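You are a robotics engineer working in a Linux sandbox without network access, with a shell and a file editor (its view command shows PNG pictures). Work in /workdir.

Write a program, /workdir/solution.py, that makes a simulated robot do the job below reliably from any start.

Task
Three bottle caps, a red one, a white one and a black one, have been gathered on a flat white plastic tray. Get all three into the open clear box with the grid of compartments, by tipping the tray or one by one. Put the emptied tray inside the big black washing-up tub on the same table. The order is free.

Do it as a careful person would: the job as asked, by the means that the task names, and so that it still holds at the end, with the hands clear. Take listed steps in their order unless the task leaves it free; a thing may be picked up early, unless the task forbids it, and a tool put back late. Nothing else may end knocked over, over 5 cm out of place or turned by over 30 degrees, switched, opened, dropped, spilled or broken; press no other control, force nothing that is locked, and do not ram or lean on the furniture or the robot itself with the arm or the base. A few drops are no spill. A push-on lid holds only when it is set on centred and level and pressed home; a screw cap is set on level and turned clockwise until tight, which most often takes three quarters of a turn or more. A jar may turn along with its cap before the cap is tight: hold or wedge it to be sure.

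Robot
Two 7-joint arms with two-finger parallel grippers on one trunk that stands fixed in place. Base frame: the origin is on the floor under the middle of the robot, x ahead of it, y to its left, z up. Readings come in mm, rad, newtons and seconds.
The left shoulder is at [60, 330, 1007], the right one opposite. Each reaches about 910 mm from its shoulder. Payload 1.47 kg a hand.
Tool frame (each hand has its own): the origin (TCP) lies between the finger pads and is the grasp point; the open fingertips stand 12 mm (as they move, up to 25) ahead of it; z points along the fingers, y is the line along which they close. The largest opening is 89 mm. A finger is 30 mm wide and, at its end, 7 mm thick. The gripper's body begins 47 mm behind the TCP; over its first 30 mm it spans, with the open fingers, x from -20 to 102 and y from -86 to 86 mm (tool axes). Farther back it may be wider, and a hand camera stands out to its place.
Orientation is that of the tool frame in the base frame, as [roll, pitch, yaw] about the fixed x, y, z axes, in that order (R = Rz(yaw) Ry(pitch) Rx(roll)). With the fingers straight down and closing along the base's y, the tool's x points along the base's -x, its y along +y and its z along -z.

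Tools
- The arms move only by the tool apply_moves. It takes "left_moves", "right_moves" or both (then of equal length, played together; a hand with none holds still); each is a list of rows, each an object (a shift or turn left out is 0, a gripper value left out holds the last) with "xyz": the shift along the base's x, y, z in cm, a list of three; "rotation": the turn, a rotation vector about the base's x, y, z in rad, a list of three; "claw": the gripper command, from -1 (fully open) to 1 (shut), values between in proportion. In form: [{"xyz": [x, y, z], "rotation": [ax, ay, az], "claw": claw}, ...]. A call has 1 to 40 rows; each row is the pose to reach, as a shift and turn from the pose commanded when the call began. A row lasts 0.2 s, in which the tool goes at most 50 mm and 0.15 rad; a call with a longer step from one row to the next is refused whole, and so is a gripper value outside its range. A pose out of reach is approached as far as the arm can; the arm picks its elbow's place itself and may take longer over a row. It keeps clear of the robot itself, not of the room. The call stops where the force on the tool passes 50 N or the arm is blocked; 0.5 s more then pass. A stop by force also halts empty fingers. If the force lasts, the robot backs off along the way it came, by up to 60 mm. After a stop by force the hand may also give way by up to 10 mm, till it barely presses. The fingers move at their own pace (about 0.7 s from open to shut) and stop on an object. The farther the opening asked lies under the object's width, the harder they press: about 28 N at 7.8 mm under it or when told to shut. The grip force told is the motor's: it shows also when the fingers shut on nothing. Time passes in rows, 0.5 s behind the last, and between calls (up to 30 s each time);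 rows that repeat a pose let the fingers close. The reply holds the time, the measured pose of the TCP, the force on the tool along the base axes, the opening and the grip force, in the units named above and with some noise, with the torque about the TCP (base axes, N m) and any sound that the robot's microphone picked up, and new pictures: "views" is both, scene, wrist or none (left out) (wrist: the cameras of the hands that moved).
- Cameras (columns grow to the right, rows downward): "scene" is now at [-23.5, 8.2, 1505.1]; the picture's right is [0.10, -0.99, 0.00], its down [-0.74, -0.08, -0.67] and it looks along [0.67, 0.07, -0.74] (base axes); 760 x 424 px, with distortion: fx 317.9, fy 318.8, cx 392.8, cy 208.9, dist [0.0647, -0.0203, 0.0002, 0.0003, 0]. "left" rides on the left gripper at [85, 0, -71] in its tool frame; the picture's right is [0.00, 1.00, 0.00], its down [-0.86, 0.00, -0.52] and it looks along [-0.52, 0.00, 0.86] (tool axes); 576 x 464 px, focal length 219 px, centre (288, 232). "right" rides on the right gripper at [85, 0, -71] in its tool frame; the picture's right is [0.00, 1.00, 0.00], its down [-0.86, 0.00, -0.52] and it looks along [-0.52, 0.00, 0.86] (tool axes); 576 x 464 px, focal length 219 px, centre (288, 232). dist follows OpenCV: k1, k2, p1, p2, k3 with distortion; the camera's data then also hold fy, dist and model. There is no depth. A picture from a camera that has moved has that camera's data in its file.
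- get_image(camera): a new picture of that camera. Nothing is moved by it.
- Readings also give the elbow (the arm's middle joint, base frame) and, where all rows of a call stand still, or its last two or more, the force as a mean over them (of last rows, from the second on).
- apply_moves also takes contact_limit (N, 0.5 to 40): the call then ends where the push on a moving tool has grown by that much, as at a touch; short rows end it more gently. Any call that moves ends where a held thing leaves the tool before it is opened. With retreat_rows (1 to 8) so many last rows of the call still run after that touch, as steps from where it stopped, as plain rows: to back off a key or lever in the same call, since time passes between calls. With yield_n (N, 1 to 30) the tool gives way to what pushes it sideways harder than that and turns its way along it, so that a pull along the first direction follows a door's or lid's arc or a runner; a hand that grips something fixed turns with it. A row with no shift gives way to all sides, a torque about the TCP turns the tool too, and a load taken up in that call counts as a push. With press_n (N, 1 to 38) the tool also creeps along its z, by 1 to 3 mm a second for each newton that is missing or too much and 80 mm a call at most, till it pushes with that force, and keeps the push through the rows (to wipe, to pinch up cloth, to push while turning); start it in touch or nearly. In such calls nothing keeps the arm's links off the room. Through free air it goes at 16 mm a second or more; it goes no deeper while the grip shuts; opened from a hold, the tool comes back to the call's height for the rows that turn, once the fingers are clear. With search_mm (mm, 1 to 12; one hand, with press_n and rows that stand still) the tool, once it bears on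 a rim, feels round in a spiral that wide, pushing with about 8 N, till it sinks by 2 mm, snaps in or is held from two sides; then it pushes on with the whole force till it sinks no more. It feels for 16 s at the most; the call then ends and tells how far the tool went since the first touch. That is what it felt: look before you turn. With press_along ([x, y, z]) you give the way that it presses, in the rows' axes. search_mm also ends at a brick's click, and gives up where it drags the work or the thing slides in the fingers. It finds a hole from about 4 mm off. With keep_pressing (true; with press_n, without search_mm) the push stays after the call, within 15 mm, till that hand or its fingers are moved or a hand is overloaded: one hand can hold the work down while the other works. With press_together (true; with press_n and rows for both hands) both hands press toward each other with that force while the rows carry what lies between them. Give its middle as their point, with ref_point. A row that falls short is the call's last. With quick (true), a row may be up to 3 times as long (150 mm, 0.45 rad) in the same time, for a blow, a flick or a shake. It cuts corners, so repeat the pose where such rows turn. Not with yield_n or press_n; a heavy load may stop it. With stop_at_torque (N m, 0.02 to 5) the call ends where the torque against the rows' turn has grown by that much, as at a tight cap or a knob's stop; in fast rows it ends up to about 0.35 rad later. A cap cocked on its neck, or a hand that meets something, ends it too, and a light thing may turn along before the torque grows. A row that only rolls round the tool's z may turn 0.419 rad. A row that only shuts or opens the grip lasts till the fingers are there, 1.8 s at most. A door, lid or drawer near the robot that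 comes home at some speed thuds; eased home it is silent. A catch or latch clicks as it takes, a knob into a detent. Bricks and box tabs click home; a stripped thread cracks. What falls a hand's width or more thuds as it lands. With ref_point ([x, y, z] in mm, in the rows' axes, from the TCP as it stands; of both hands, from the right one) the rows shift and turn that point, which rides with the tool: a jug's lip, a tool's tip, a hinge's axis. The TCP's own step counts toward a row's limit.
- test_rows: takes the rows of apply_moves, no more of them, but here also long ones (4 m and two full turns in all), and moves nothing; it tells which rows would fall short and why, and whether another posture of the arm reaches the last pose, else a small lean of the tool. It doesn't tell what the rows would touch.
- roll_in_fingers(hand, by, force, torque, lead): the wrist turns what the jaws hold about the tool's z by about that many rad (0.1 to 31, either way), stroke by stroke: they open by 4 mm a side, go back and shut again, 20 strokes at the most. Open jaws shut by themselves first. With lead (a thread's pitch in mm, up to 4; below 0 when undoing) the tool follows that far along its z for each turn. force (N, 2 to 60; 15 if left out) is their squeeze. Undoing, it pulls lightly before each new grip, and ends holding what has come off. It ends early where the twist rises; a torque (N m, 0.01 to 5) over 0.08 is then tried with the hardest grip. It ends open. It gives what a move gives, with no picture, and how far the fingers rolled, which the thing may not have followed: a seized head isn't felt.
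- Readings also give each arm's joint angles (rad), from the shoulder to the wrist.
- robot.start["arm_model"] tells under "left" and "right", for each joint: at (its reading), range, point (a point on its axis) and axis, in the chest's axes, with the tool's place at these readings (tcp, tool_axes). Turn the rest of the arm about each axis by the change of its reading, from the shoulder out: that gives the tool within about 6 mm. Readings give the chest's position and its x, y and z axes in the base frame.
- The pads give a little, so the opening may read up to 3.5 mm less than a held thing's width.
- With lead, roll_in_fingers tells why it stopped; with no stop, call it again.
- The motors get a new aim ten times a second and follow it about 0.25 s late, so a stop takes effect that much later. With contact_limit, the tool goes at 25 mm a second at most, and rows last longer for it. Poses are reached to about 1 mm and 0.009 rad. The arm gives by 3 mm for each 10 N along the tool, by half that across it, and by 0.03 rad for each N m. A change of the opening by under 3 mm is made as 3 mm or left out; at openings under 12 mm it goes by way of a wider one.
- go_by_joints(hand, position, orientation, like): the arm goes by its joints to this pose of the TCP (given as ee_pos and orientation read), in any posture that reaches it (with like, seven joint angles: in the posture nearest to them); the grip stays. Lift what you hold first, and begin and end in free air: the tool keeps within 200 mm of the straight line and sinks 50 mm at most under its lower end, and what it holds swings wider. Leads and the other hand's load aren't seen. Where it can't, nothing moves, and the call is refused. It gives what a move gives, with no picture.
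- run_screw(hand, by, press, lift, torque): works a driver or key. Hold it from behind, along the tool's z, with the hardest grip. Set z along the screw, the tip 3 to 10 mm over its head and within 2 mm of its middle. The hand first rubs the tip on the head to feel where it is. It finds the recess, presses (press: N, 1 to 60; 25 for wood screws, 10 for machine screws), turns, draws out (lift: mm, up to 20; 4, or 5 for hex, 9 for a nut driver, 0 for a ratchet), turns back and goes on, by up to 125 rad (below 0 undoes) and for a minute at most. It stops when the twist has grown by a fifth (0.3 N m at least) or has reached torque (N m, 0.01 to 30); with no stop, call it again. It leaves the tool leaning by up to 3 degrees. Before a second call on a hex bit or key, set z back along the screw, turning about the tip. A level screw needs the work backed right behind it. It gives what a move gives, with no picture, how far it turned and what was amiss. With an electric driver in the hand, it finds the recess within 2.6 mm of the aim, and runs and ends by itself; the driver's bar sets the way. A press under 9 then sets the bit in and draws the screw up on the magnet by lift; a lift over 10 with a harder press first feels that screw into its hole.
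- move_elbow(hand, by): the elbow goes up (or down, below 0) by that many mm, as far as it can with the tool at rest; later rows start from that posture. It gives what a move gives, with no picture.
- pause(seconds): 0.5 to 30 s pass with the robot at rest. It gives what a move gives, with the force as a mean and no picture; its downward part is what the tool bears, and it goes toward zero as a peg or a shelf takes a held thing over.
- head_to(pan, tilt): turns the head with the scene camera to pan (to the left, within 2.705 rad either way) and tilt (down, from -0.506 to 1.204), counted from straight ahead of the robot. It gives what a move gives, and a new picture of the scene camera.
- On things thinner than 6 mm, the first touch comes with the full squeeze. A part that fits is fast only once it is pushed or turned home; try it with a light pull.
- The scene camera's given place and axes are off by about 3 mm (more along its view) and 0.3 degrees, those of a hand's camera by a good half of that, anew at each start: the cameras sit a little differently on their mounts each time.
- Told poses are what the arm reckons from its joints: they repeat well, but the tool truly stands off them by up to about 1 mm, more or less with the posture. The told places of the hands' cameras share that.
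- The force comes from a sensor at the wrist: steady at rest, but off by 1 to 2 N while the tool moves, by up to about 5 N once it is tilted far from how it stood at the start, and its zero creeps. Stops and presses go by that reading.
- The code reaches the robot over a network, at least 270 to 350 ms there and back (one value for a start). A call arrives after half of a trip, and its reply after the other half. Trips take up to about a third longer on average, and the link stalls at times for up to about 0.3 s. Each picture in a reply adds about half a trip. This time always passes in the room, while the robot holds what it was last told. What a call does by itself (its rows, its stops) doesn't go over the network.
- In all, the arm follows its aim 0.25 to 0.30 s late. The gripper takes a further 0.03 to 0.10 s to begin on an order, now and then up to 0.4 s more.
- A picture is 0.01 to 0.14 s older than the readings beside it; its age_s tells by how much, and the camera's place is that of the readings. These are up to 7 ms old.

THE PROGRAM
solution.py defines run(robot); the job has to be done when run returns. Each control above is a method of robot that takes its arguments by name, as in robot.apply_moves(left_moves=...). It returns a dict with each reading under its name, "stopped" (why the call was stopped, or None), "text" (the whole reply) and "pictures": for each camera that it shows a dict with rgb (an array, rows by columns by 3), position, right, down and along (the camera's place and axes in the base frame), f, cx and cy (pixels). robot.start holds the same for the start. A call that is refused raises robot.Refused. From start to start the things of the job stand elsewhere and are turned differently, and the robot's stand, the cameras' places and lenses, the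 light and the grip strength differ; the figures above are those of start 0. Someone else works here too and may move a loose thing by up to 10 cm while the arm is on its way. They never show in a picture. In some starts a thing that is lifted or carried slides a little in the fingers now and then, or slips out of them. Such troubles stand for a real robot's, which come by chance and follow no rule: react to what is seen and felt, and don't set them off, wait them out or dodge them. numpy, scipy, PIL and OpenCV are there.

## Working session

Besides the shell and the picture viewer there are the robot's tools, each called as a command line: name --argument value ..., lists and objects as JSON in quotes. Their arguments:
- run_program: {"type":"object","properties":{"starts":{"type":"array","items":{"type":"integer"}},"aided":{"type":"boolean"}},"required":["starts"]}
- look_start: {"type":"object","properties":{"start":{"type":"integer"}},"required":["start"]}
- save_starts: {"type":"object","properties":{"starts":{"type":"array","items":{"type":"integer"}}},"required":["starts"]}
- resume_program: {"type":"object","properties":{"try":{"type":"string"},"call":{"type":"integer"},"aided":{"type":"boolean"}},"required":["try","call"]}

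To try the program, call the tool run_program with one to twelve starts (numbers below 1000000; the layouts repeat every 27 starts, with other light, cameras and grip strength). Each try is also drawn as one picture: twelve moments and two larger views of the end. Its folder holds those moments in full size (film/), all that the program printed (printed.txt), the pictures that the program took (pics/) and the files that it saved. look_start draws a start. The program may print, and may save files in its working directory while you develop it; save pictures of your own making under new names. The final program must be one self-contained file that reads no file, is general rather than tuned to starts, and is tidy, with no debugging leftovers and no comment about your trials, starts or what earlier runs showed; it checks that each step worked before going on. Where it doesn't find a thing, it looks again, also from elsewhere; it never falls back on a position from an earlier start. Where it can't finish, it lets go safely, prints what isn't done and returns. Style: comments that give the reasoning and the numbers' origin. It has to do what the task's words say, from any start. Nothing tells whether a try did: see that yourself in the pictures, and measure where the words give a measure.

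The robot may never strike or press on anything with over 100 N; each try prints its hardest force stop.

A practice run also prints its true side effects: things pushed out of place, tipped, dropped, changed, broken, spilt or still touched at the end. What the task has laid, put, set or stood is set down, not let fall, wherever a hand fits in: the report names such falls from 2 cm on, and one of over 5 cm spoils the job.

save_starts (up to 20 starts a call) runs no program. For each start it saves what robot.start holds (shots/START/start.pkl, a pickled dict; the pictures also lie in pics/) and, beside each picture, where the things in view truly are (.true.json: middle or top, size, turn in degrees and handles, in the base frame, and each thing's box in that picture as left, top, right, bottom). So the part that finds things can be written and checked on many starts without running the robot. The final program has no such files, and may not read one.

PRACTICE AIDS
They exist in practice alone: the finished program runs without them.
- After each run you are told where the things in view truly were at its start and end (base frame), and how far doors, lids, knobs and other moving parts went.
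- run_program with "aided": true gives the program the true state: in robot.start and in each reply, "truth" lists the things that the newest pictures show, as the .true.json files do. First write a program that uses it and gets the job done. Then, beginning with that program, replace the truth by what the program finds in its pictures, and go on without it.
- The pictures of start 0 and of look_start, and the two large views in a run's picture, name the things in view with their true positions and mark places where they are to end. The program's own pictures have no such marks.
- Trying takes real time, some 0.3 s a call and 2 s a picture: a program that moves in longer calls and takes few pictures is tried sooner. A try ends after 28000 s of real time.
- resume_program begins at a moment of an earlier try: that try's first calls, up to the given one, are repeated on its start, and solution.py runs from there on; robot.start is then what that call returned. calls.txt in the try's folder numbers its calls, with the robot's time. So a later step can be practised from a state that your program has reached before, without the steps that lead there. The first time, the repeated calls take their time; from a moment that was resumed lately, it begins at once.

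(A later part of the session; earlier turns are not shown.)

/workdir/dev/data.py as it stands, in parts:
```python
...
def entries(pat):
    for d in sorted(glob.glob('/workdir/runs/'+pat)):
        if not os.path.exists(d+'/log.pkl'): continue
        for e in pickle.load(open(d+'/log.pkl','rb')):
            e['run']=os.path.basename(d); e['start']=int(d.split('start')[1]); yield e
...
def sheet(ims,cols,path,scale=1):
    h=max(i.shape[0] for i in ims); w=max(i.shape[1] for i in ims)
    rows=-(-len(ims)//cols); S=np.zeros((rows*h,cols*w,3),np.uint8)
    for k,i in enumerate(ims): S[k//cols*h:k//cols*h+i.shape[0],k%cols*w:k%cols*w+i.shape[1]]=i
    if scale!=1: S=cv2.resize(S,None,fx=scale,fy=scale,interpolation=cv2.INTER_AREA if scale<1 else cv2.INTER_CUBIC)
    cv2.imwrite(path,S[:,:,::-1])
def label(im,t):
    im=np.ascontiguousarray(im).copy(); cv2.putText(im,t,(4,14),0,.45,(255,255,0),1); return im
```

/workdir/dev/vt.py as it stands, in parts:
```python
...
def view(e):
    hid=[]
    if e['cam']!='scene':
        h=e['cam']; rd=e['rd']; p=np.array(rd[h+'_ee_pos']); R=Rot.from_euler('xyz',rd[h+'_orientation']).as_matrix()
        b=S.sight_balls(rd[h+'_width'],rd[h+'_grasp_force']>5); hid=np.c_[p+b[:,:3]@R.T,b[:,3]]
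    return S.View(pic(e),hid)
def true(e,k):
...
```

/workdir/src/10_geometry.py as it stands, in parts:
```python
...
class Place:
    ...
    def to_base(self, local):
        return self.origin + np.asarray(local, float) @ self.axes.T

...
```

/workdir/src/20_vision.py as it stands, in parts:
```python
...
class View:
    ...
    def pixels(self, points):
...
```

```bash
cd /workdir && cat src/30_arm.py src/40_job.py
```

```text
# ----------------------------------------------------------------------------
# Moving
# ----------------------------------------------------------------------------
class Setback(Exception):
    """A step did not go as planned; the hand is made safe and the step is tried anew."""


class Arm:
    def __init__(self, robot, hand, readings):
        self.robot, self.hand, self.readings = robot, hand, readings

    def reading(self, name):
        return self.readings[f"{self.hand}_{name}"]

    @property
    def pose(self):
        return (np.array(self.reading("ee_pos"), float),
                Rotation.from_euler("xyz", self.reading("orientation")).as_matrix())

    @property
    def width(self):
        return float(self.reading("width"))

    def rows(self, poses, widths=None):
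        p0, R0 = self.pose
        rows = [{"xyz": ((p - p0) / 10).tolist(),
                 "rotation": Rotation.from_matrix(R @ R0.T).as_rotvec().tolist()} for p, R in poses]
        for row, width in zip(rows, widths or []):
            row["claw"] = float(np.clip(1 - 2 * width / OPEN, -1, 1))
        return {f"{self.hand}_moves": rows}

    def play(self, poses, widths=None, touch=None):
        """One row for each pose. Tells why the robot stopped early, or None."""
        limit = {"contact_limit": touch} if touch else {}
        for k in range(0, len(poses), 40):
            rows = self.rows(poses[k:k + 40], widths[k:k + 40] if widths else None)
            self.readings.update(self.robot.apply_moves(**rows, **limit))
            if self.readings["stopped"]:
                return self.readings["stopped"]
        return None

    def line(self, goal, step):
        """Poses along the straight way to goal, `step` apart and closer at both ends."""
        count = max(1, int(np.ceil(way_length(self.pose, goal) / step)))
        stride = np.r_[0.5, np.ones(count - 1), 0.5]
        return list(zip(*between(self.pose, goal, np.cumsum(stride) / count)))

    def move(self, goal, step=35.0, touch=None):
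        """Straight to goal; anything met on the way is a setback."""
        stopped = self.play(self.line(goal, step), touch=touch)
        if stopped or way_length(self.pose, goal) > 10:
            raise Setback(f"the {self.hand} hand did not get there ({stopped or 'out of reach'})")

    def feel(self, goal, force, step=2.0):
        """Creeps toward goal and tells whether it met something. The stop acts 0.25 s late,
        so 2 mm a row keeps the overshoot under 3 mm, which is about 8 N."""
        return self.play(self.line(goal, step), touch=force) is not None

    def shifted(self, by):
        p, R = self.pose
        return p + by, R

    def fingers(self, width):
        self.play([self.pose] * 2, [width] * 2)

    def can_follow(self, poses):
        return "fall short" not in self.robot.test_rows(**self.rows(poses))["text"]

    def travel(self, goal, blocks, width=None, load=(), margin=22.0, step=35.0):
        """To goal on a way that the model finds clear and the robot says it can follow.
        The fingers go to `width` before it if that makes the hand slimmer, else after it."""
        if width is not None and width < self.width - 3:
            self.fingers(width)
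        balls = np.vstack([hand_balls(self.width), *load])
        for seed in range(4):
            way = route(self.hand, self.pose, goal, balls, blocks, margin - 2 * seed, seed)
            if way and self.can_follow(way):
                break
        else:
            raise Setback(f"no clear way for the {self.hand} hand")
        for pose in way:
            self.move(pose, step)
        if width is not None and width > self.width + 3:
            self.fingers(width)

    def back_off(self, by):
        """A short retreat, as far as the arm can make it."""
        self.play(self.line(self.shifted(by), 10))

    def park(self):
        """High beside the shoulder, short of the table and out of the head camera's view.
        The posture named has the elbow up, which is the one that `posture` models."""
        p, R = parking(self.hand)
        if self.pose[0][2] < 1200:      # on its way it may sink by 50, and the lid is 1105 high
            self.play(self.line(self.shifted(UP * (1200 - self.pose[0][2])), 35))
        self.readings.update(self.robot.go_by_joints(
            hand=self.hand, position=p.tolist(),
            orientation=Rotation.from_matrix(R).as_euler("xyz").tolist(),
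            like=[-0.3, -0.55, -0.3, 1.75, -0.15, 1.9, 0.0]))

    def look(self):
        return self.robot.get_image(camera=self.hand)["pictures"][self.hand]


def parking(hand):
    side = 1 if hand == "left" else -1
    return np.array([290.0, side * 490.0, 1230.0]), hand_down(side * 0.6)


# ----------------------------------------------------------------------------
# The job
# ----------------------------------------------------------------------------
HOVER = 58.0            # over a grasp: the fingertips are then well above any cap
TILTS = np.radians(np.arange(-20, 41, 4))   # of the hand that holds a cap
OVERHANG = 58.0         # of the tray: 37 under a slanted finger, the rest keeps it off the table
GRIP_AT = np.array([10.0, -15.0])   # the TCP from the middle of the tray's near side
BITE = 30.0             # how far the fingertips then reach in from that side
STEEP = np.radians(50)  # the tray goes into the tub so steeply that the hand stays over the rim


def tray_balls(half, height=TRAY_THICK / 2):
    """The tray's rim, in its own frame."""
    rim, _ = outline(half - 6, TRAY_CORNER - 6, 56)
    return np.c_[rim + UP * height, np.full(len(rim), 8.0)]


def facing(tray, direction):
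    """The tray's place with x across the side that lies most nearly in `direction`,
    and its half sizes in these axes."""
    quarters = round(wrap(direction - tray.yaw) / (np.pi / 2))
    half = TRAY_HALF[::-1] if quarters % 2 else TRAY_HALF
    return replace(tray, yaw=wrap(tray.yaw + quarters * np.pi / 2)), half


def hand_level(slant):
    """In the tray's axes: pads on its faces, fingers turned by `slant` from x toward -y.
    The camera is on their right, which is away from the table."""
    along = np.array([np.cos(slant), -np.sin(slant), 0.0])
    return np.c_[np.cross(-UP, along), -UP, along]


def tips_at(point, R, width):
    """The TCP's place that brings the middle between the fingertips to a point."""
    return point - R[..., 2] * tip_ahead(width)


def tip_drop(tilt):
    """How far a fingertip's corner lies under its middle; a finger is 30 wide."""
    return 15 * np.abs(np.sin(tilt))


def cap_foot_to_tips(tilt):
    """The fingertips take a cap 6 mm over its foot, or higher to keep their corners off it."""
    return np.maximum(6.0, 2.5 + tip_drop(tilt))


def held_cap(colour, tilt):
    """A ball for the cap, in the frame of the tool that holds it."""
    across, high = CAPS[colour]
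    middle = hand_down(0, tilt)[2] * (high / 2 - cap_foot_to_tips(tilt)) + UP * tip_ahead(across)
    return np.r_[middle, 0.4 * across]


class Job:
    def __init__(self, robot):
        self.robot = robot
        self.readings = dict(robot.start)
        self.left = Arm(robot, "left", self.readings)
        self.right = Arm(robot, "right", self.readings)
        self.tray = self.box = self.tub = self.edge = None
        self.table_z, self.table_felt = TABLE_GUESS, False
        self.caps = {}          # colour -> Place, of those still to be moved
        self.cell_of = {}       # colour -> compartment, of those seen in the box
        self.tray_done = False

    # ---------------------------------------------------------------- the room
    def table_block(self):
        return block(self.edge, [450, 0, -75], [450, 1500, 75])

    def room(self, table=True, box=True, tub=True, tray=True):
        """What the arms must keep clear of."""
        blocks = lid_blocks(self.box) + [block(self.edge, [FREE_STRIP + 200, 0, 150], [200, 1500, 150])]
        if table:
            blocks.append(self.table_block())
        if box:
            blocks.append(upright_block(self.box, BOX_HALF, BOX_HIGH))
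        if tub:
            blocks.append(upright_block(self.tub, TUB_HALF, TUB_HIGH))
        if tray:
            blocks.append(upright_block(self.tray, TRAY_HALF, TRAY_THICK))
        return blocks

    def cap_blocks(self, but=None):
        """Two crossed squares under each cap make a star that is close to its circle."""
        return [upright_block(replace(place, yaw=yaw), [0.42 * CAPS[colour][0]] * 2, CAPS[colour][1])
                for colour, place in self.caps.items() if colour != but for yaw in (0, np.pi / 4)]

    def set_table_height(self, z):
        rise, self.table_z = z - self.table_z, z
        self.tray, self.box, self.tub, self.edge = (
            replace(place, z=z) for place in (self.tray, self.box, self.tub, self.edge))
        self.caps = {colour: replace(place, z=place.z + rise) for colour, place in self.caps.items()}

    # ---------------------------------------------------------------- looking
    def head_picture(self):
        return self.robot.get_image(camera="scene")["pictures"]["scene"]

    def survey(self):
        """Finds tray, box and tub with the head camera, turning the head for what it misses."""
        found = {}
        for pan, tilt in ((0.0, 0.75), (-0.4, 0.75), (0.4, 0.75), (0.0, 0.5), (0.0, 1.0)):
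            reply = self.robot.head_to(pan=pan, tilt=tilt)
            self.readings.update(reply)
            found = find_things(reply["pictures"]["scene"], self.table_z, found)
            if len(found) == 3:
                break
        else:
            raise Setback("not found: " + ", ".join(sorted({"tray", "box", "tub"} - set(found))))
        self.tray, self.box, self.tub = found["tray"], found["box"], found["tub"]
        if self.edge is None:       # till it is seen from above: just short of the nearest thing
            self.edge = Place(min(self.tray.x - 130, self.tub.x - 170), 0.0, self.table_z)

    def look_down_at(self, arm, point, distance, yaw=None):
        """A picture from about `distance` over a point, with the point in the part of the
        picture that the fingers leave free: 14 degrees above its middle."""
        toward = np.arctan2(*(point - SHOULDER[arm.hand])[1::-1])
        yaw = toward if yaw is None else yaw
        options = np.array([(yaw + swing, tilt, far) for swing in np.radians(np.arange(-90, 91, 15))
                            for tilt in np.radians([17, 25, 35, 45, 55]) for far in (0, 30, 60)])
        R = np.array([hand_down(a, tilt) for a, tilt, _ in options])
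        sight = R @ [-np.sin(np.radians(17)), 0, np.cos(np.radians(17))]
        p = point - sight * (distance + options[:, 2:]) - R @ CAMERA_AT
        blocks = self.room() + self.cap_blocks()
        gap = clearance(arm.hand, p, R, hand_balls(OPEN), blocks)
        cost = 0.3 * np.abs(options[:, 0] - yaw) + options[:, 1] + options[:, 2] / 250
        cost[gap < 28] = np.inf
        best = np.argmin(cost)
        if np.isinf(cost[best]):
            raise Setback("no place to look from")
        arm.travel((p[best], R[best]), blocks, OPEN)
        return arm.look()

    def look_at_tray(self):
        """The tray and the table's edge, from above."""
        for _ in range(3):
            guess = self.tray
            picture = self.look_down_at(self.right, guess.origin - [25, 0, 0], 270, self.edge.yaw)
            tray = find_near(TRAY, picture, guess, 130)
            if tray is None:
                break
            self.tray = tray
            if tray.apart(guess) < 30:
                self.edge = find_edge(picture, tray) or self.edge
                return picture
        raise Setback("the tray is not where it was")

    def note_caps(self, picture):
        """Updates the caps that this picture shows, and tells which these are."""
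        wanted = [colour for colour in CAPS if colour not in self.cell_of]
        seen = find_caps(picture, wanted, self.tray, self.box, self.edge)
        self.caps.update(seen)
        return seen

    def search_cap(self, colour, lost_at):
        """Looks where the cap was lost, on the tray, in the box and then along the table."""
        self.caps.pop(colour, None)
        spots = [np.r_[lost_at[:2], self.table_z]] if lost_at is not None else []
        spots += [self.tray.origin, self.box.origin]
        sweep = [self.edge.to_base([deep, along, 0]) for deep in (90, 270)
                 for along in self.edge.to_local(self.tray.origin)[1] + np.array([-220, 0, 220, 400])]
        for spot in spots + sorted(sweep, key=lambda s: np.linalg.norm(s - spots[0])):
            try:
                picture = self.look_down_at(self.right, spot, 240)
            except Setback:
                continue
            self.box = find_near(BOX, picture, self.box, 15) or self.box
            cell = cell_with_cap(picture, colour, self.box, self.cell_of)
            if cell is not None:
                self.cell_of[colour] = cell
                return
            self.tray = find_near(TRAY, picture, self.tray, 15) or self.tray
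            if colour in self.note_caps(picture):
                return
        raise Setback(f"the {colour} cap is not to be seen")

    # ---------------------------------------------------------------- the caps
    def releases(self, colour, tilts):
        """Ways to set a cap into a free compartment, the best first: (cell, tilt, TCP pose in
        the box's frame). Upright and deep is best; where the box is far or its lid is in the
        way, the hand tilts, lets go a little higher, or keeps to the side away from the lid."""
        across, _ = CAPS[colour]
        width = across + 4
        spare = 0.45 * (69 - across)
        free = [k for k in range(len(CELLS)) if k not in self.cell_of.values()]
        options = np.array([(cell, yaw, tilt, higher, aside)
                            for cell in free for yaw in np.radians(np.arange(0, 360, 15))
                            for tilt in tilts for higher, aside in ((0, 0), (9, 0), (18, 0), (9, spare / 2), (22, spare / 2))])
        cell, yaw, tilt, higher, aside = options.T
        local = np.array([hand_down(a, t) for a, t in zip(yaw, tilt)])
        # Only the thin last 10 mm of the fingers fit in beside a cap.
        deepest = BOX_HIGH - 10 * np.cos(tilt) + tip_drop(tilt)
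        tips = np.c_[np.array(CELLS)[cell.astype(int)] - np.outer(aside, [0, 1]), deepest + higher]
        at = tips_at(tips, local, width)
        p, R = self.box.to_base(at), self.box.axes @ local
        others = self.room(box=False, tray=False)
        gap = np.minimum.reduce([
            clearance("right", p, R, hand_balls(width), others),
            clearance("right", p + UP * 42, R, hand_balls(width), others),
            clearance("right", p, R, body_balls(width), self.room(tray=False)) + 6])
        cost = (np.degrees(np.abs(tilt)) + 1.2 * higher + 1.5 * aside + 3 * np.maximum(0, 24 - gap)
                + 5 * np.abs(np.sin(2 * yaw)) + 2 * roll_of("right", p, R))
< truncated lines 314-328 >
..., things),
                clearance("right", p + UP * HOVER, R, hand_balls(width), things),
                clearance("right", p, R, body_balls(width), self.room()) + 4,
                clearance("right", p, R, hand_balls(width), self.cap_blocks(but=colour)) + 9])
            best = np.argmax(np.minimum(gap, 22) - 3 * roll_of("right", p, R))
            if gap[best] > 12:
                return (p[best], R[best]), width
        return None

    def reachable_release(self, colour, tilt, start):
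        """The best release with this tilt to which a way leads from a pose, or None."""
        balls = np.vstack([hand_balls(CAPS[colour][0]), held_cap(colour, tilt)])
        blocks = self.room() + self.cap_blocks(but=colour)
        tried = set()
        for cell, _, (at, local) in self.releases(colour, [tilt]):
            if cell not in tried:
                tried.add(cell)
                if route("right", start, self.over_box(at, local), balls, blocks, 22):
                    return cell, at, local
        return None

    def over_box(self, at, local):
        """Over a release pose, with the cap 25 mm clear of the box's rim."""
        return self.box.to_base([*at[:2], max(at[2] + 15, BOX_HIGH + 56)]), self.box.axes @ local

    def plan_cap(self, colour):
        """A tilt that serves the grasp, the way and the release, so the cap arrives level."""
        for tilt in dict.fromkeys(tilt for _, tilt, _ in self.releases(colour, TILTS)):
            grasp = self.grasp(colour, tilt)
            if grasp and self.reachable_release(colour, tilt, (grasp[0][0] + UP * HOVER, grasp[0][1])):
                return tilt
        raise Setback(f"no way to bring the {colour} cap into the box")

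    def holds_cap(self):
        """The thinnest cap is 16 mm even on its side. Empty fingers reach the opening asked,
        and their force falls away."""
        return self.right.width > 12 and self.right.reading("grasp_force") > 5

    def take_cap(self, colour):
        arm, across = self.right, CAPS[colour][0]
        tilt = self.plan_cap(colour)
        for _ in range(4):      # it may be moved while the hand is on its way
            planned, grasp = self.caps[colour], self.grasp(colour, tilt)
            if grasp is None:
                raise Setback(f"no room round the {colour} cap")
            (p, R), width = grasp
            arm.travel((p + UP * HOVER, R), self.room() + self.cap_blocks(), width)
            others = dict(self.caps)
            if colour not in self.note_caps(arm.look()):
                del self.caps[colour]
                raise Setback(f"the {colour} cap is not where it was")
            if all(self.caps[c].apart(place) < 7 for c, place in others.items()):
                break
        else:
            raise Setback(f"the {colour} cap does not stay put")
        p = p + self.caps[colour].origin - planned.origin
        arm.move((p + UP * 26, R), step=15)
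        if self.table_felt:
            arm.move((p, R), step=5, touch=4)
        else:
            p = p + UP * self.feel_table((p, R), cap_foot_to_tips(tilt) - tip_drop(tilt)
                                         + (tip_ahead(across) - tip_ahead(width)) * np.cos(tilt))
            arm.move((p, R), step=5)
        # 6 mm under its width is a firm hold, short of the full squeeze.
        arm.fingers(across - 6)
        if not self.holds_cap():
            arm.fingers(0)
        if not self.holds_cap():
            arm.fingers(width)
            raise Setback(f"missed the {colour} cap")
        del self.caps[colour]
        arm.move((p + UP * HOVER, R), step=15)
        return tilt

    def feel_table(self, pose, gap):
        """Goes down past a pose at which the fingertips should be `gap` over what lies below,
        and corrects the table's height by where they touch. Tells the correction."""
        p, R = pose
        if not self.right.feel((p - UP * (gap + 9), R), force=3):
            return 0.0
        error = self.right.pose[0][2] - (p[2] - gap)
        if error > 9:
            raise Setback("something is under the fingers")
        self.set_table_height(self.table_z + error)
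        self.table_felt = True
        return error

    def put_cap(self, colour, tilt):
        arm, across = self.right, CAPS[colour][0]
        for _ in range(4):      # the box, too, may be moved meanwhile
            plan = self.reachable_release(colour, tilt, arm.pose)
            if plan is None:
                raise Setback("no compartment is in reach")
            cell, at, local = plan
            planned = self.box
            arm.travel(self.over_box(at, local), self.room() + self.cap_blocks(),
                       load=[held_cap(colour, tilt)], step=25)
            picture = arm.look()
            box = find_near(BOX, picture, planned, 15) or find_near(BOX, picture, planned, 130)
            if box is None:
                raise Setback("the box is not where it was")
            self.box = box
            if box.apart(planned) < 12 and abs(wrap(box.yaw - planned.yaw)) < 0.1:
                break
        else:
            raise Setback("the box does not stay put")
        if not self.holds_cap():
            raise Setback(f"lost the {colour} cap")
        p, R = self.box.to_base(at), self.box.axes @ local
        arm.move(self.over_box(at, local), step=15)
        if arm.feel((p, R), force=3, step=3):
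            # Cap or finger has met a screw or a partition: ease off, so as not to drag the box.
            if arm.pose[0][2] - p[2] > 22:
                raise Setback(f"the {colour} cap did not go in")
            arm.move(arm.shifted(UP * 2))
        arm.fingers(max(arm.width, across) + 4)
        arm.move(self.over_box(at, local), step=10)
        if cell_with_cap(arm.look(), colour, self.box, self.cell_of) != cell:
            raise Setback(f"the {colour} cap is not seen in its compartment")
        self.cell_of[colour] = cell

    def move_cap(self, colour):
        lost_at = None
        for _ in range(6):
            try:
                if not self.holds_cap():
                    if colour not in self.caps:
                        self.search_cap(colour, lost_at)
                    if colour in self.cell_of:
                        return
                    tilt = self.take_cap(colour)
                return self.put_cap(colour, tilt)
            except Setback as why:
                print(f"{why}; trying again")
                lost_at = self.right.pose[0]
                self.right.back_off(UP * 25)
        raise Setback("gave up")

    # ---------------------------------------------------------------- the tray
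    def tray_grip(self, tray):
        """The left hand's hold on the side of the tray that overhangs, or None:
        (the tray's place turned to face the table, its half sizes, the fingers' slant).
        Slanted fingers keep the wrist off the robot's other arm."""
        tray, half = facing(tray, self.edge.yaw)
        for slant in np.radians([38, 45, 30, 52, 20, 10]):
            R = tray.axes @ hand_level(slant)
            p = tray.to_base([GRIP_AT[0] - half[0], GRIP_AT[1], TRAY_THICK / 2])
            poses = np.array([p, p - 65 * R[:, 2]]), np.array([R, R])
            blocks = self.room(tray=False) + [RIGHT_SHOULDER_BLOCK]
            if clearance("left", *poses, hand_balls(60), blocks).min() > 7:
                return tray, half, slant
        return None

    def slide_is_clear(self, start, end):
        rim = tray_balls(TRAY_HALF)[:, :3]
        swept = np.vstack([start.to_base(rim) + k * (end.origin - start.origin) for k in np.linspace(0.2, 1, 9)])
        return all(np.max(np.abs(place.to_local(swept)[:, :2]) - half, axis=1).min() > gap
                   for place, half, gap in ((self.box, BOX_HALF, 12), (self.tub, TUB_HALF, 0)))

    def next_slide(self):
        """Where to slide the tray next on its way to a place at the edge that the left hand
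        can take it from: straight out if it can, else first along the table."""
        tray, half = facing(self.tray, self.edge.yaw)
        deep, along, _ = self.edge.to_local(tray.origin)
        # Its middle stays 35 mm or more inside the edge, so that it cannot tip.
        goal_deep = max(35.0, half[0] * np.cos(tray.yaw - self.edge.yaw) - OVERHANG)

        def at(x, y):
            return Place(*self.edge.to_base([x, y, 0]), tray.yaw)

        for aside in sorted(range(-240, 241, 20), key=abs):
            goal = at(goal_deep, along + aside)
            if not self.tray_grip(at(goal_deep + 5, along + aside)):
                continue
            for corner in (at(deep, along + aside), at(goal_deep, along)):
                if self.slide_is_clear(tray, corner) and self.slide_is_clear(corner, goal):
                    return corner if corner.apart(tray) > 8 else goal
        raise Setback("no way to slide the tray to the table's edge")

    def slide_tray(self, goal):
        """Sets two fingertips down behind the tray and draws it along; two points of a
        straight side keep it from turning."""
        arm, width, behind = self.right, 64.0, 14.0
        shift = goal.origin - self.tray.origin
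        tray, half = facing(self.tray, np.arctan2(-shift[1], -shift[0]))
        options = [(yaw, tilt) for tilt in np.radians([0, 8, -8, 16, -16, 24, -24, 32, 40])
                   for yaw in (0, np.pi)]
        for yaw, tilt in options:
            R = tray.axes @ hand_down(yaw, tilt)
            p = tips_at(tray.to_base([half[0] + behind + 15, 0, tip_drop(tilt) + 3]), R, width)
            end = p + shift - tray.axes[:, 0] * (behind - 12 * abs(np.sin(tilt)))
            poses = np.array([p + UP * 35, *np.linspace(p, end, 5), end + UP * 35]), np.array([R] * 7)
            if min(clearance("right", *poses, hand_balls(width), self.room(table=False, tray=False)).min(),
                   clearance("right", *poses, body_balls(width), self.room()).min()) > 10:
                break
        else:
            raise Setback("no room for the fingers behind the tray")
        arm.travel((p + UP * 35, R), self.room(), width)
        seen = find_near(TRAY, arm.look(), self.tray, 15)
        if seen is None or seen.apart(self.tray) > 8:
            raise Setback("the tray has been moved")
        arm.move((p + UP * 14, R), step=10)
        error = UP * self.feel_table((p, R), 3)
        arm.move((p + error, R))
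        arm.move((end + error, R), step=8)
        self.tray = goal
        arm.move((end + error + tray.axes[:, 0] * 8 + UP * 35, R), step=10)

    def bring_tray_to_edge(self):
        for _ in range(6):
            self.look_at_tray()
            if self.tray_grip(self.tray):
                return
            self.slide_tray(self.next_slide())
        raise Setback("the tray would not come to the edge")

    def holds_tray(self):
        return 7 < self.left.width < TRAY_THICK + 8

    def take_tray(self):
        arm = self.left
        tray, half, slant = self.tray_grip(self.tray)
        R = tray.axes @ hand_level(slant)
        p = tray.to_base([GRIP_AT[0] - half[0], GRIP_AT[1], TRAY_THICK / 2])
        arm.travel((p - 65 * R[:, 2], R), self.room() + [RIGHT_SHOULDER_BLOCK], 60)
        seen = find_near(TRAY, self.head_picture(), self.tray, 20)
        if seen is None or seen.apart(self.tray) > 15:
            raise Setback("the tray has been moved")
        arm.move((p, R), step=5, touch=5)
        arm.fingers(0)
        if not self.holds_tray():
            raise Setback("missed the tray")
        arm.move((p + UP * 25, R), step=8)
        return half, slant

    def lay_tray(self, half, slant):
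        """The hand cannot lie level in the tub. So the tray's far side is stood on the floor
        by the left wall, the jaws open, and the near side rides down on the lower finger."""
        arm = self.left
        self.tub = find_near(TUB, self.head_picture(), self.tub, 130) or self.tub
        tub = replace(self.tub, yaw=wrap(self.tub.yaw, np.pi))
        grip = np.array([GRIP_AT[0] - half[0], GRIP_AT[1], TRAY_THICK / 2])
        rim = tray_balls(half)
        load = np.c_[(rim[:, :3] - grip) @ hand_level(slant), rim[:, 3]]

        def slope(angle):
            return tub.axes @ about_z(np.pi / 2) @ turn([0, angle, 0])

        def foot(short):
            return tub.to_base([0, TUB_FOOT[1] - short, TUB_FLOOR])

        def on_finger(short, angle, ramp, slant, bite, width=OPEN):
            """The tray at `angle`, its near side `bite` up from the tip of the lower finger,
            which slopes by `ramp`."""
            side = foot(short) + slope(angle) @ [-2 * half[0], -8, 0]
            R = slope(ramp) @ hand_level(slant)
            tip = side + slope(ramp) @ [bite, -bite * np.tan(slant), 0]
            return tip - R @ [0, width / 2, tip_ahead(width)], R

        p, R = foot(15) + slope(STEEP) @ (grip - [half[0], 0, 0]), slope(STEEP) @ hand_level(slant)
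        over = p + tub.axes @ [0, -25, TUB_HIGH + 28]
        arm.look()  #DEV
        arm.travel((over, R), self.room(tray=False) + [RIGHT_SHOULDER_BLOCK], load=load, margin=28, step=25)
        arm.look(); self.head_picture()  #DEV
        if not self.holds_tray():
            raise Setback("lost the tray")
        arm.move((p + tub.axes @ [0, -12, 22], R), step=5, touch=5)
        arm.feel((p - UP * 3, R), force=2.5)
        widths = np.linspace(16, OPEN, 10).tolist()
        arm.play([on_finger(15, STEEP, STEEP, slant, BITE, w) for w in widths], widths)
        # The finger slopes little while the tray is high, so that it does not push the tray
        # away; at the end it stands steeper, to keep the hand's linkage off the right wall.
        deg = np.pi / 180
        stages = np.array([[15, STEEP, STEEP, slant, BITE],
                           [9, 30 * deg, 54 * deg, min(slant, 28 * deg), BITE],
                           [7, 11 * deg, 60 * deg, 20 * deg, BITE],
                           [7, 6.5 * deg, 68 * deg, 20 * deg, 14]])
        way = [on_finger(*(a + (b - a) * k)) for a, b in zip(stages, stages[1:])
               for k in np.linspace(0, 1, 13)[1:]]
        arm.play(way)
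        arm.move(arm.shifted(-30 * slope(68 * deg)[:, 0]), step=5)
        arm.move(arm.shifted(tub.axes @ [0, 20, 150]), step=25)

    def move_tray(self):
        self.bring_tray_to_edge()
        self.right.travel(parking("right"), self.room())
        self.lay_tray(*self.take_tray())
        picture = self.look_down_at(self.left, self.tub.origin, 300)
        self.tray_done = tray_in_tub(picture, self.tub)

    # ---------------------------------------------------------------- all of it
    def do(self):
        for arm in (self.left, self.right):
            arm.park()
        self.survey()
        self.note_caps(self.look_at_tray())
        for colour in CAPS:
            self.move_cap(colour)
        self.move_tray()
        self.left.travel(parking("left"), self.room(tray=False))


def run(robot):
    job = Job(robot)
    job.do()
    print("done" if job.tray_done and len(job.cell_of) == 3 else "not done")
```

```bash
cd /workdir && for f in dev/spy.py dev/fake.py dev/data.py dev/vt.py /tmp/t3.py /tmp/t7.py /tmp/t4.py /tmp/t6.py; do echo "#### $f"; cat $f; done; ls runs | tr '\n' ' '
```

```text
#### dev/spy.py


# ---- development only: logs every call, and saves every picture's truth
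import pickle, time
TR={}; LOG=[]
def _upd(r):
    for t in r.get('truth',[]):
        if t['name']=='bottle cap' and t.get('size')!=[32.0,32.0,20.0]: continue
        TR[t['name']]=t
class Spy:
    def __init__(s,r): s.r=r; s.start=r.start; s.Refused=r.Refused; _upd(r.start); s.f=open('log.txt','w'); s.n=0; s.rd=dict(r.start)
    def __getattr__(s,n):
        def f(**k):
            import sys
            fr=sys._getframe(1); st=[]
            while fr and len(st)<6: st.append(fr.f_code.co_name); fr=fr.f_back
            st=[a for a in st if a not in('play','look','head_picture','run','do','_run','<module>','_run_code')]
            s.n+=1
            try: r=getattr(s.r,n)(**k)
            except s.Refused as e:
                print(s.n,n,'REFUSED',e,file=s.f,flush=True); raise
            _upd(r)
            if 'left_ee_pos' in r:
                s.rd.update(r)
                h='left' if 'left_moves' in k or k.get('hand')=='left' else 'right'
                print(s.n,'<'.join(st[:3]),r['t'],h[0],r[h+'_ee_pos'],[round(a,1) for a in r[h+'_joint angles']],r[h+'_width'],r[h+'_grasp_force'],r[h+'_wrist_force'],(r['stopped'] or '')[:110],[l for l in r['text'].split('\n') if 'sound' in l or 'hear' in l] or '',file=s.f,flush=True)
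            elif n=='test_rows' and 'every row' not in r['text']: print(s.n,n,r['text'][:250],file=s.f,flush=True)
            for c,pic in r.get('pictures',{}).items():
                print(s.n,'picture',c,'<'.join(st[:3]),file=s.f,flush=True)
                q={a:b for a,b in pic.items() if a!='rgb'}; q['png']=cv2.imencode('.png',pic['rgb'])[1]
                LOG.append(dict(n=s.n,cam=c,pic=q,why=st,truth={a:dict(b) for a,b in TR.items()},fresh=[t['name'] for t in r.get('truth',[])],
                   rd={a:b for a,b in s.rd.items() if a not in('pictures','truth','text','arm_model')}))
            return r
        return f
_run=run
def run(robot):
    t=time.process_time()
    try: _run(Spy(robot))
    finally:
        pickle.dump(LOG,open('log.pkl','wb')); print('cpu',round(time.process_time()-t))
#### dev/fake.py


TRAY,BOX,TUB='tray','box','tub'
NAMES=dict(red='bottle lid',white='small lid',black='bottle cap')
def _true(k,z):
    if k=='tray': t=TR['box lid']; return Place(*t['centre'][:2],z,np.radians(t['yaw']+90))
    if k=='box': t=TR['screw box']; return Place(*t['centre'][:2],z,np.radians(t['yaw']))
    if 'wash tub' in TR and 'top' in TR['wash tub']: t=TR['wash tub']; return Place(*t['top'][:2],z,np.radians(t['yaw']+90))
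    return Place(E0[0]+171,E0[1]+607,z,np.radians(-1))
E0=[]
def find_things(pic,z,found):
    E0.extend([TR['box lid']['centre'][0]-123,TR['box lid']['centre'][1]]); return {k:_true(k,z) for k in('tray','box','tub')}
def find_near(k,pic,g,r):
    p=_true(k,g.z); return p if p.apart(g)<r else None
def find_edge(pic,tray): return Place(E0[0],tray.y,tray.z)
def find_caps(pic,wanted,tray,box,edge):
    out={}
    for c in wanted:
        t=TR[NAMES[c]]
        if np.any(np.abs(box.to_local(t['centre'])[:2])>BOX_HALF): out[c]=Place(*t['centre'][:2],t['foot_top_z'][0]-880+tray.z)
    return out
def cell_with_cap(pic,c,box,used):
    q=box.to_local(TR[NAMES[c]]['centre'])[:2]; d=np.abs(np.array(CELLS)-q).max(1); k=int(np.argmin(d))
    print('   cap',c,TR[NAMES[c]],'cell',k,(q-CELLS[k]).round())
    return k if d[k]<25 else None
def tray_in_tub(pic,tub): print(TR['box lid']); return True
#### dev/data.py
import pickle,glob,numpy as np,cv2,os
def entries(pat):
    for d in sorted(glob.glob('/workdir/runs/'+pat)):
        if not os.path.exists(d+'/log.pkl'): continue
        for e in pickle.load(open(d+'/log.pkl','rb')):
            e['run']=os.path.basename(d); e['start']=int(d.split('start')[1]); yield e
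def pic(e):
    q=dict(e['pic']); q['rgb']=cv2.imdecode(q.pop('png'),1); return q
def sheet(ims,cols,path,scale=1):
    h=max(i.shape[0] for i in ims); w=max(i.shape[1] for i in ims)
    rows=-(-len(ims)//cols); S=np.zeros((rows*h,cols*w,3),np.uint8)
    for k,i in enumerate(ims): S[k//cols*h:k//cols*h+i.shape[0],k%cols*w:k%cols*w+i.shape[1]]=i
    if scale!=1: S=cv2.resize(S,None,fx=scale,fy=scale,interpolation=cv2.INTER_AREA if scale<1 else cv2.INTER_CUBIC)
    cv2.imwrite(path,S[:,:,::-1])
def label(im,t):
    im=np.ascontiguousarray(im).copy(); cv2.putText(im,t,(4,14),0,.45,(255,255,0),1); return im
#### dev/vt.py
import sys; sys.path.insert(0,'/workdir/dev')
from data import *
import offline,time
from scipy.spatial.transform import Rotation as Rot
S=offline.load(('src/10_geometry.py','src/20_vision.py','src/30_arm.py','src/40_job.py','dev/layouts.py'))
np.set_printoptions(precision=1,suppress=True,linewidth=200)
NAMES=dict(red='bottle lid',white='small lid',black='bottle cap')
def view(e):
    hid=[]
    if e['cam']!='scene':
        h=e['cam']; rd=e['rd']; p=np.array(rd[h+'_ee_pos']); R=Rot.from_euler('xyz',rd[h+'_orientation']).as_matrix()
        b=S.sight_balls(rd[h+'_width'],rd[h+'_grasp_force']>5); hid=np.c_[p+b[:,:3]@R.T,b[:,3]]
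    return S.View(pic(e),hid)
def true(e,k):
    T=e['truth']
    if k=='tray': t=T['box lid']; return S.Place(*t['centre'][:2],880,np.radians(t['yaw']+90))
    if k=='box': t=T['screw box']; return S.Place(*t['centre'][:2],880,np.radians(t['yaw']))
    if k=='tub':
        if 'wash tub' in T: t=T['wash tub']; return S.Place(*t['top'][:2],880,np.radians(t['yaw']+90))
        return S.layout(e['start'])['tub']
    if k=='edge': return S.Place(S.layout(e['start'])['edge'],0,880)
    t=T[NAMES[k]]; return S.Place(*t['centre'][:2],t['foot_top_z'][0])
def err(a,b,period):
    return 'NONE' if a is None else f"{a.x-b.x:5.1f} {a.y-b.y:5.1f} {np.degrees(S.wrap(a.yaw-b.yaw,period or 1)):5.1f}"
def draw(v,im,shape,pl,col,k=1):
    pts,al,face,side=shape.rims.transpose(1,0,2); eye=pl.to_local(v.eye)
    m=np.sign(((eye-pts)*face).sum(1))!=np.sign(((eye-pts)*side).sum(1))
    for q in v.pixels(pl.to_base(pts[m])): cv2.circle(im,(int((q[0]+.5)*k),int((q[1]+.5)*k)),1,col,-1)
#### /tmp/t3.py
import sys; sys.path.insert(0,'/workdir/dev')
from vt import *
ims=[]
for e in entries(sys.argv[1]):
    if e['why'][0]!='survey': continue
    v=view(e); t=time.time(); out=[]
    f=S.find_things(v,880.,{})
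    for k,sh in (('tray',S.TRAY),('box',S.BOX),('tub',S.TUB)):
        a=f.get(k); q=''
        if a: fit,shown,cnt=sh.agreement(v,np.array([[a.x,a.y,a.z,a.yaw]]),1.); q=f"({fit[0]/shown[0]:.2f})"
        out.append(k+' '+err(a,true(e,k),sh.period)+q)
    print(e['start'],' | '.join(out),f"{time.time()-t:.1f}s",flush=True)
    im=cv2.resize((255*(v.picture['rgb']/255.)**.6).astype(np.uint8),None,fx=2,fy=2,interpolation=cv2.INTER_CUBIC)
    for k,sh in (('tray',S.TRAY),('box',S.BOX),('tub',S.TUB)): draw(v,im,sh,true(e,k),(255,0,0),2)
    c=v.pixels(true(e,'tray').origin+[50,320,0]).astype(int)*2
    ims.append(label(im[max(0,c[1]-190):c[1]+130,max(0,c[0]-440):c[0]+400],str(e['start'])))
sheet(ims[:8],2,'/workdir/pics/scene_fit.png')
#### /tmp/t7.py
import sys; sys.path.insert(0,'/workdir/dev')
from vt import *
from dataclasses import replace
import collections
rng=np.random.default_rng(0)
def jit(p,d,a): return replace(p,x=p.x+rng.uniform(-d,d),y=p.y+rng.uniform(-d,d),yaw=p.yaw+rng.uniform(-a,a))
def q(): return f"({S.LAST[0]:.2f} {S.LAST[1]:.2f})"
for e in entries(sys.argv[1]):
    w=e['why']; 
    if w[0]=='survey': continue
    v=view(e); t=time.time(); out=[]
    tray,box,tub,edge=(true(e,k) for k in('tray','box','tub','edge'))
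    def near(sh,p,r,d=10):
        S.LAST[:]=0,0; a=S.find_near(sh,v,jit(p,d,.03),r); return err(a,p,sh.period)+q()
    def caps():
        spots=S.table_spots(v,tray,box,tub,edge)
        for c in S.CAPS:
            S.LAST[:]=0,0; a=S.find_cap(v,c,spots); b=true(e,c); there=not S.within(box,S.BOX_HALF,b.origin) and v.shows(b.origin+[0,0,18])
            if there or a: out.append(c[0]+(' ' if there else ' FALSE ')+err(a,b,0)[:11]+q())
    if w[0]=='look_down_at' and e['cam']=='right':
        out.append('tray '+near(S.TRAY,tray,130)); a=S.find_edge(v,tray); out.append('edge '+err(a,replace(edge,y=tray.y),7)); caps()
    elif w[0]=='take_cap': caps()
    elif w[0]=='put_cap':
        if e['rd']['right_grasp_force']>5: out.append('box '+near(S.BOX,box,20))
        else:
            for c in S.CAPS:
                b=true(e,c); loc=box.to_local(b.origin)[:2]; k=int(np.argmin(np.abs(np.array(S.CELLS)-loc).max(1))) if S.within(box,S.BOX_HALF,b.origin) else None
                S.LAST[:]=0,0; a=S.cell_with_cap(v,c,box,list(range(6))); out.append(f"{c[0]} {a}/{k}{'' if a==k else ' XX' if a is not None else ' miss'}"+q())
    elif w[0] in('slide_tray','take_tray'): out.append('tray '+near(S.TRAY,tray,20))
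    elif w[0]=='lay_tray': out.append('tub '+near(S.TUB,tub,130 if e['cam']=='scene' else 30))
    elif w[0]=='look_down_at': S.LAST[:]=0,0; out.append(f'intub {S.tray_in_tub(v,tub)}'+q())
    print(w[0],e['cam'],e['start'],e['n'],' | '.join(out),f"{time.time()-t:.1f}s",flush=True)
#### /tmp/t4.py
import sys; sys.path.insert(0,'/workdir/dev')
from vt import *
def rect(v,pl,z,hx,hy,k,grid=10,gam=.55,axes=None,origin=None):
    a=np.arange(hx,-hx,-1/k);b=np.arange(hy,-hy,-1/k);A,B=np.meshgrid(a,b,indexing='ij')
    L=np.stack([A,B,0*A+z],-1)
    if axes is not None: L=origin+L@axes.T
    m=v.pixels(pl.to_base(L)).astype(np.float32)
    im=cv2.remap(v.picture['rgb'],m,None,cv2.INTER_CUBIC); im=(255*(im/255.)**gam).astype(np.uint8)
    return im
def box(im,hx,hy,k,half,corner,col):
    p,_=S.outline(np.array(half,float),corner,120)
    for x,y,_ in p: cv2.circle(im,(int((hy-y)*k),int((hx-x)*k)),1,col,-1)
if __name__=='__main__':
  ims=[]
  for e in entries('011_*'):
    if e['cam']=='left' and e['why'][0]=='look_down_at' and len(ims)<4:
        v=S.View(pic(e)); im=rect(v,true(e,'tub'),135,175,205,2); box(im,175,205,2,S.TUB_HALF,50,(255,0,0)); box(im,175,205,2,S.TUB_HALF-12,40,(0,255,0)); ims.append(label(im,str(e['start'])))
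  sheet(ims,2,'/workdir/pics/tubrect.png')
  ims=[]
  for e in entries('011_*'):
    if e['why'][0]=='put_cap' and e['rd']['right_grasp_force']<5 and e['start'] in(1,2,14) and len(ims)<6:
        v=S.View(pic(e)); im=rect(v,true(e,'box'),38,125,95,3,gam=.8); box(im,125,95,3,S.BOX_HALF,8,(255,0,0)); ims.append(label(im,str(e['start'])))
  sheet(ims,3,'/workdir/pics/boxrect.png')
#### /tmp/t6.py
import sys; sys.path.insert(0,'/workdir/dev')
from vt import *
what=sys.argv[1]
E=[e for e in entries('01[12]_*') if e['why'][0]=='survey']
V=[view(e) for e in E]
def arr(p): return np.array([p.x,p.y,p.z,p.yaw])
# head camera's offset, from the tray
off=[S.TRAY.settle(v,arr(true(e,'tray')),4)-arr(true(e,'tray')) for e,v in zip(E,V)]
for o in off: o[3]=0
def tub(q):
    return S.Shape(np.concatenate([S.slab(q[0:2],q[2],q[3],80,foot=q[4:6]), S.slab(q[6:8],q[8],0.1,60,origin=(0,0,q[9]))]),'dark',np.pi)
def box(q):
    A=S.LID_AXES; h=np.array([0,q[4],q[5]])
    return S.Shape(np.concatenate([S.slab(q[0:2],8,38,72,foot=q[2:4]),
       S.slab([q[6],q[7]/2],10,q[8],40,axes=A,without=[0,-1,0],origin=h+A@[0,q[7]/2,-q[8]]),
       S.slab([q[9],q[10]/2],2,2,12,axes=A,without=[0,-1,0],origin=h+A@[0,q[7]+q[10]/2,-q[11]])]),'light',2*np.pi)
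if what=='tub': mk,q=tub,np.array([146,178,50,130,112,142,135,167,40,135.])
else:
    mk,q=box,np.array([107,71.5,105,70,76,38,107,147,13,34,36,0.])
    for e in entries('011_*'):
        if e['why'][0] in('put_cap',) or e['why'][:2]==['look_down_at','look_at_tray']: E.append(e);V.append(view(e));off.append(np.zeros(4))
P=[arr(true(e,what))+o for e,o in zip(E,off)]
def tot(q):
    sh=mk(q); return np.mean([(lambda a:a[0][0]/a[2][0])(sh.agreement(v,p[None],1. if e['cam']=='scene' else 2.,0.5))*(3 if e['cam']=='scene' else 1) for e,v,p in zip(E,V,P)])
for rnd in range(4):
    best=tot(q)
    for st in (4,2,1,.5):
        for _ in range(2):
          for i in range(len(q)):
            for d in(-st,st):
                r=q.copy(); r[i]+=d; t=tot(r)
                if t>best: best,q=t,r
    print(rnd,round(best,3),q,flush=True)
    sh=mk(q); P=[sh.settle(v,arr(true(e,what))+o,2) for e,v,o in zip(E,V,off)]
    D=np.array([p-arr(true(e,what))-o for p,e,o in zip(P,E,off)])[:20]; D[:,3]=np.degrees(D[:,3]); print(D.mean(0),D.std(0))
003_start0 004_start0 005_start0 006_start0 007_start0 008_start0 009_start22 009_start4 010_start4 011_start1 011_start11 011_start14 011_start2 011_start22 011_start26 011_start4 011_start7 012_start27 012_start30 012_start32 012_start33 012_start35 012_start36 012_start37 012_start39 012_start40 012_start42 012_start43 012_start44 
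```

```bash
cd /workdir && sed -n 175,205p src/40_job.py; cat dev/layouts.py dev/offline.py; ls /tmp/*.py
```

```text
            if colour in self.note_caps(picture):
                return
        raise Setback(f"the {colour} cap is not to be seen")

    # ---------------------------------------------------------------- the caps
    def releases(self, colour, tilts):
        """Ways to set a cap into a free compartment, the best first: (cell, tilt, TCP pose in
        the box's frame). Upright and deep is best; where the box is far or its lid is in the
        way, the hand tilts, lets go a little higher, or keeps to the side away from the lid."""
        across, _ = CAPS[colour]
        width = across + 4
        spare = 0.45 * (69 - across)
        free = [k for k in range(len(CELLS)) if k not in self.cell_of.values()]
        options = np.array([(cell, yaw, tilt, higher, aside)
                            for cell in free for yaw in np.radians(np.arange(0, 360, 15))
                            for tilt in tilts for higher, aside in ((0, 0), (9, 0), (18, 0), (9, spare / 2), (22, spare / 2))])
        cell, yaw, tilt, higher, aside = options.T
        local = np.array([hand_down(a, t) for a, t in zip(yaw, tilt)])
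        # Only the thin last 10 mm of the fingers fit in beside a cap.
        deepest = BOX_HIGH - 10 * np.cos(tilt) + tip_drop(tilt)
        tips = np.c_[np.array(CELLS)[cell.astype(int)] - np.outer(aside, [0, 1]), deepest + higher]
        at = tips_at(tips, local, width)
        p, R = self.box.to_base(at), self.box.axes @ local
        others = self.room(box=False, tray=False)
        gap = np.minimum.reduce([
            clearance("right", p, R, hand_balls(width), others),
            clearance("right", p + UP * 42, R, hand_balls(width), others),
            clearance("right", p, R, body_balls(width), self.room(tray=False)) + 6])
        cost = (np.degrees(np.abs(tilt)) + 1.2 * higher + 1.5 * aside + 3 * np.maximum(0, 24 - gap)
                + 5 * np.abs(np.sin(2 * yaw)) + 2 * roll_of("right", p, R))
        for k in np.argsort(cost):
import json
def layout(s):
    T={}
    for c in ('scene','left','right'):
        for t in json.load(open(f'/workdir/shots/{s%27}/pics/000_{c}.true.json'))['things']: T.setdefault(t['name'],t)
    tr=T['box lid']['centre']; b=T['screw box']
    return dict(tray=Place(tr[0],tr[1],880,0),box=Place(*b['centre'][:2],880,np.radians(b['yaw'])),tub=Place(tr[0]+48,tr[1]+607,880,np.radians(-1)),
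      caps={k:Place(*T[n]['centre'][:2],892) for k,n in (('red','bottle lid'),('white','small lid'),('black','bottle cap'))},edge=tr[0]-123)
import sys,time,pickle
import numpy as np
def load(parts=('src/10_geometry.py','src/30_arm.py','src/40_job.py','dev/layouts.py')):
    g={'__name__':'sol'}
    import types; m=types.ModuleType('sol'); sys.modules['sol']=m
    for p in parts: exec(compile(open('/workdir/'+p).read(),p,'exec'),m.__dict__)
    return m
/tmp/collect.py
/tmp/t.py
/tmp/t1.py
/tmp/t2.py
/tmp/t3.py
/tmp/t4.py
/tmp/t5.py
/tmp/t6.py
/tmp/t7.py
```

```bash
cd /workdir && cat > /tmp/u1.py <<'EOF'
import sys; sys.path.insert(0,'/workdir/dev')
from vt import *
ims=[]
for e in entries('01[12]_*'):
    if e['why'][0]=='look_down_at' and e['cam']=='right' and e['n']<20:
        v=view(e); t=true(e,'tray')
        a=np.arange(125,-125,-1/1.6);b=np.arange(125,-125,-1/1.6);A,B=np.meshgrid(a,b,indexing='ij')
        L=np.stack([A,B,0*A+12],-1); m=v.pixels(t.to_base(L)).astype(np.float32)
        im=cv2.remap(v.picture['rgb'],m,None,cv2.INTER_CUBIC)
        ims.append(label(im,str(e['start'])))
print(len(ims))
sheet(ims[:20],5,'/workdir/pics/trayrect.png')
EOF
python3 /tmp/u1.py
```

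```text
20
```

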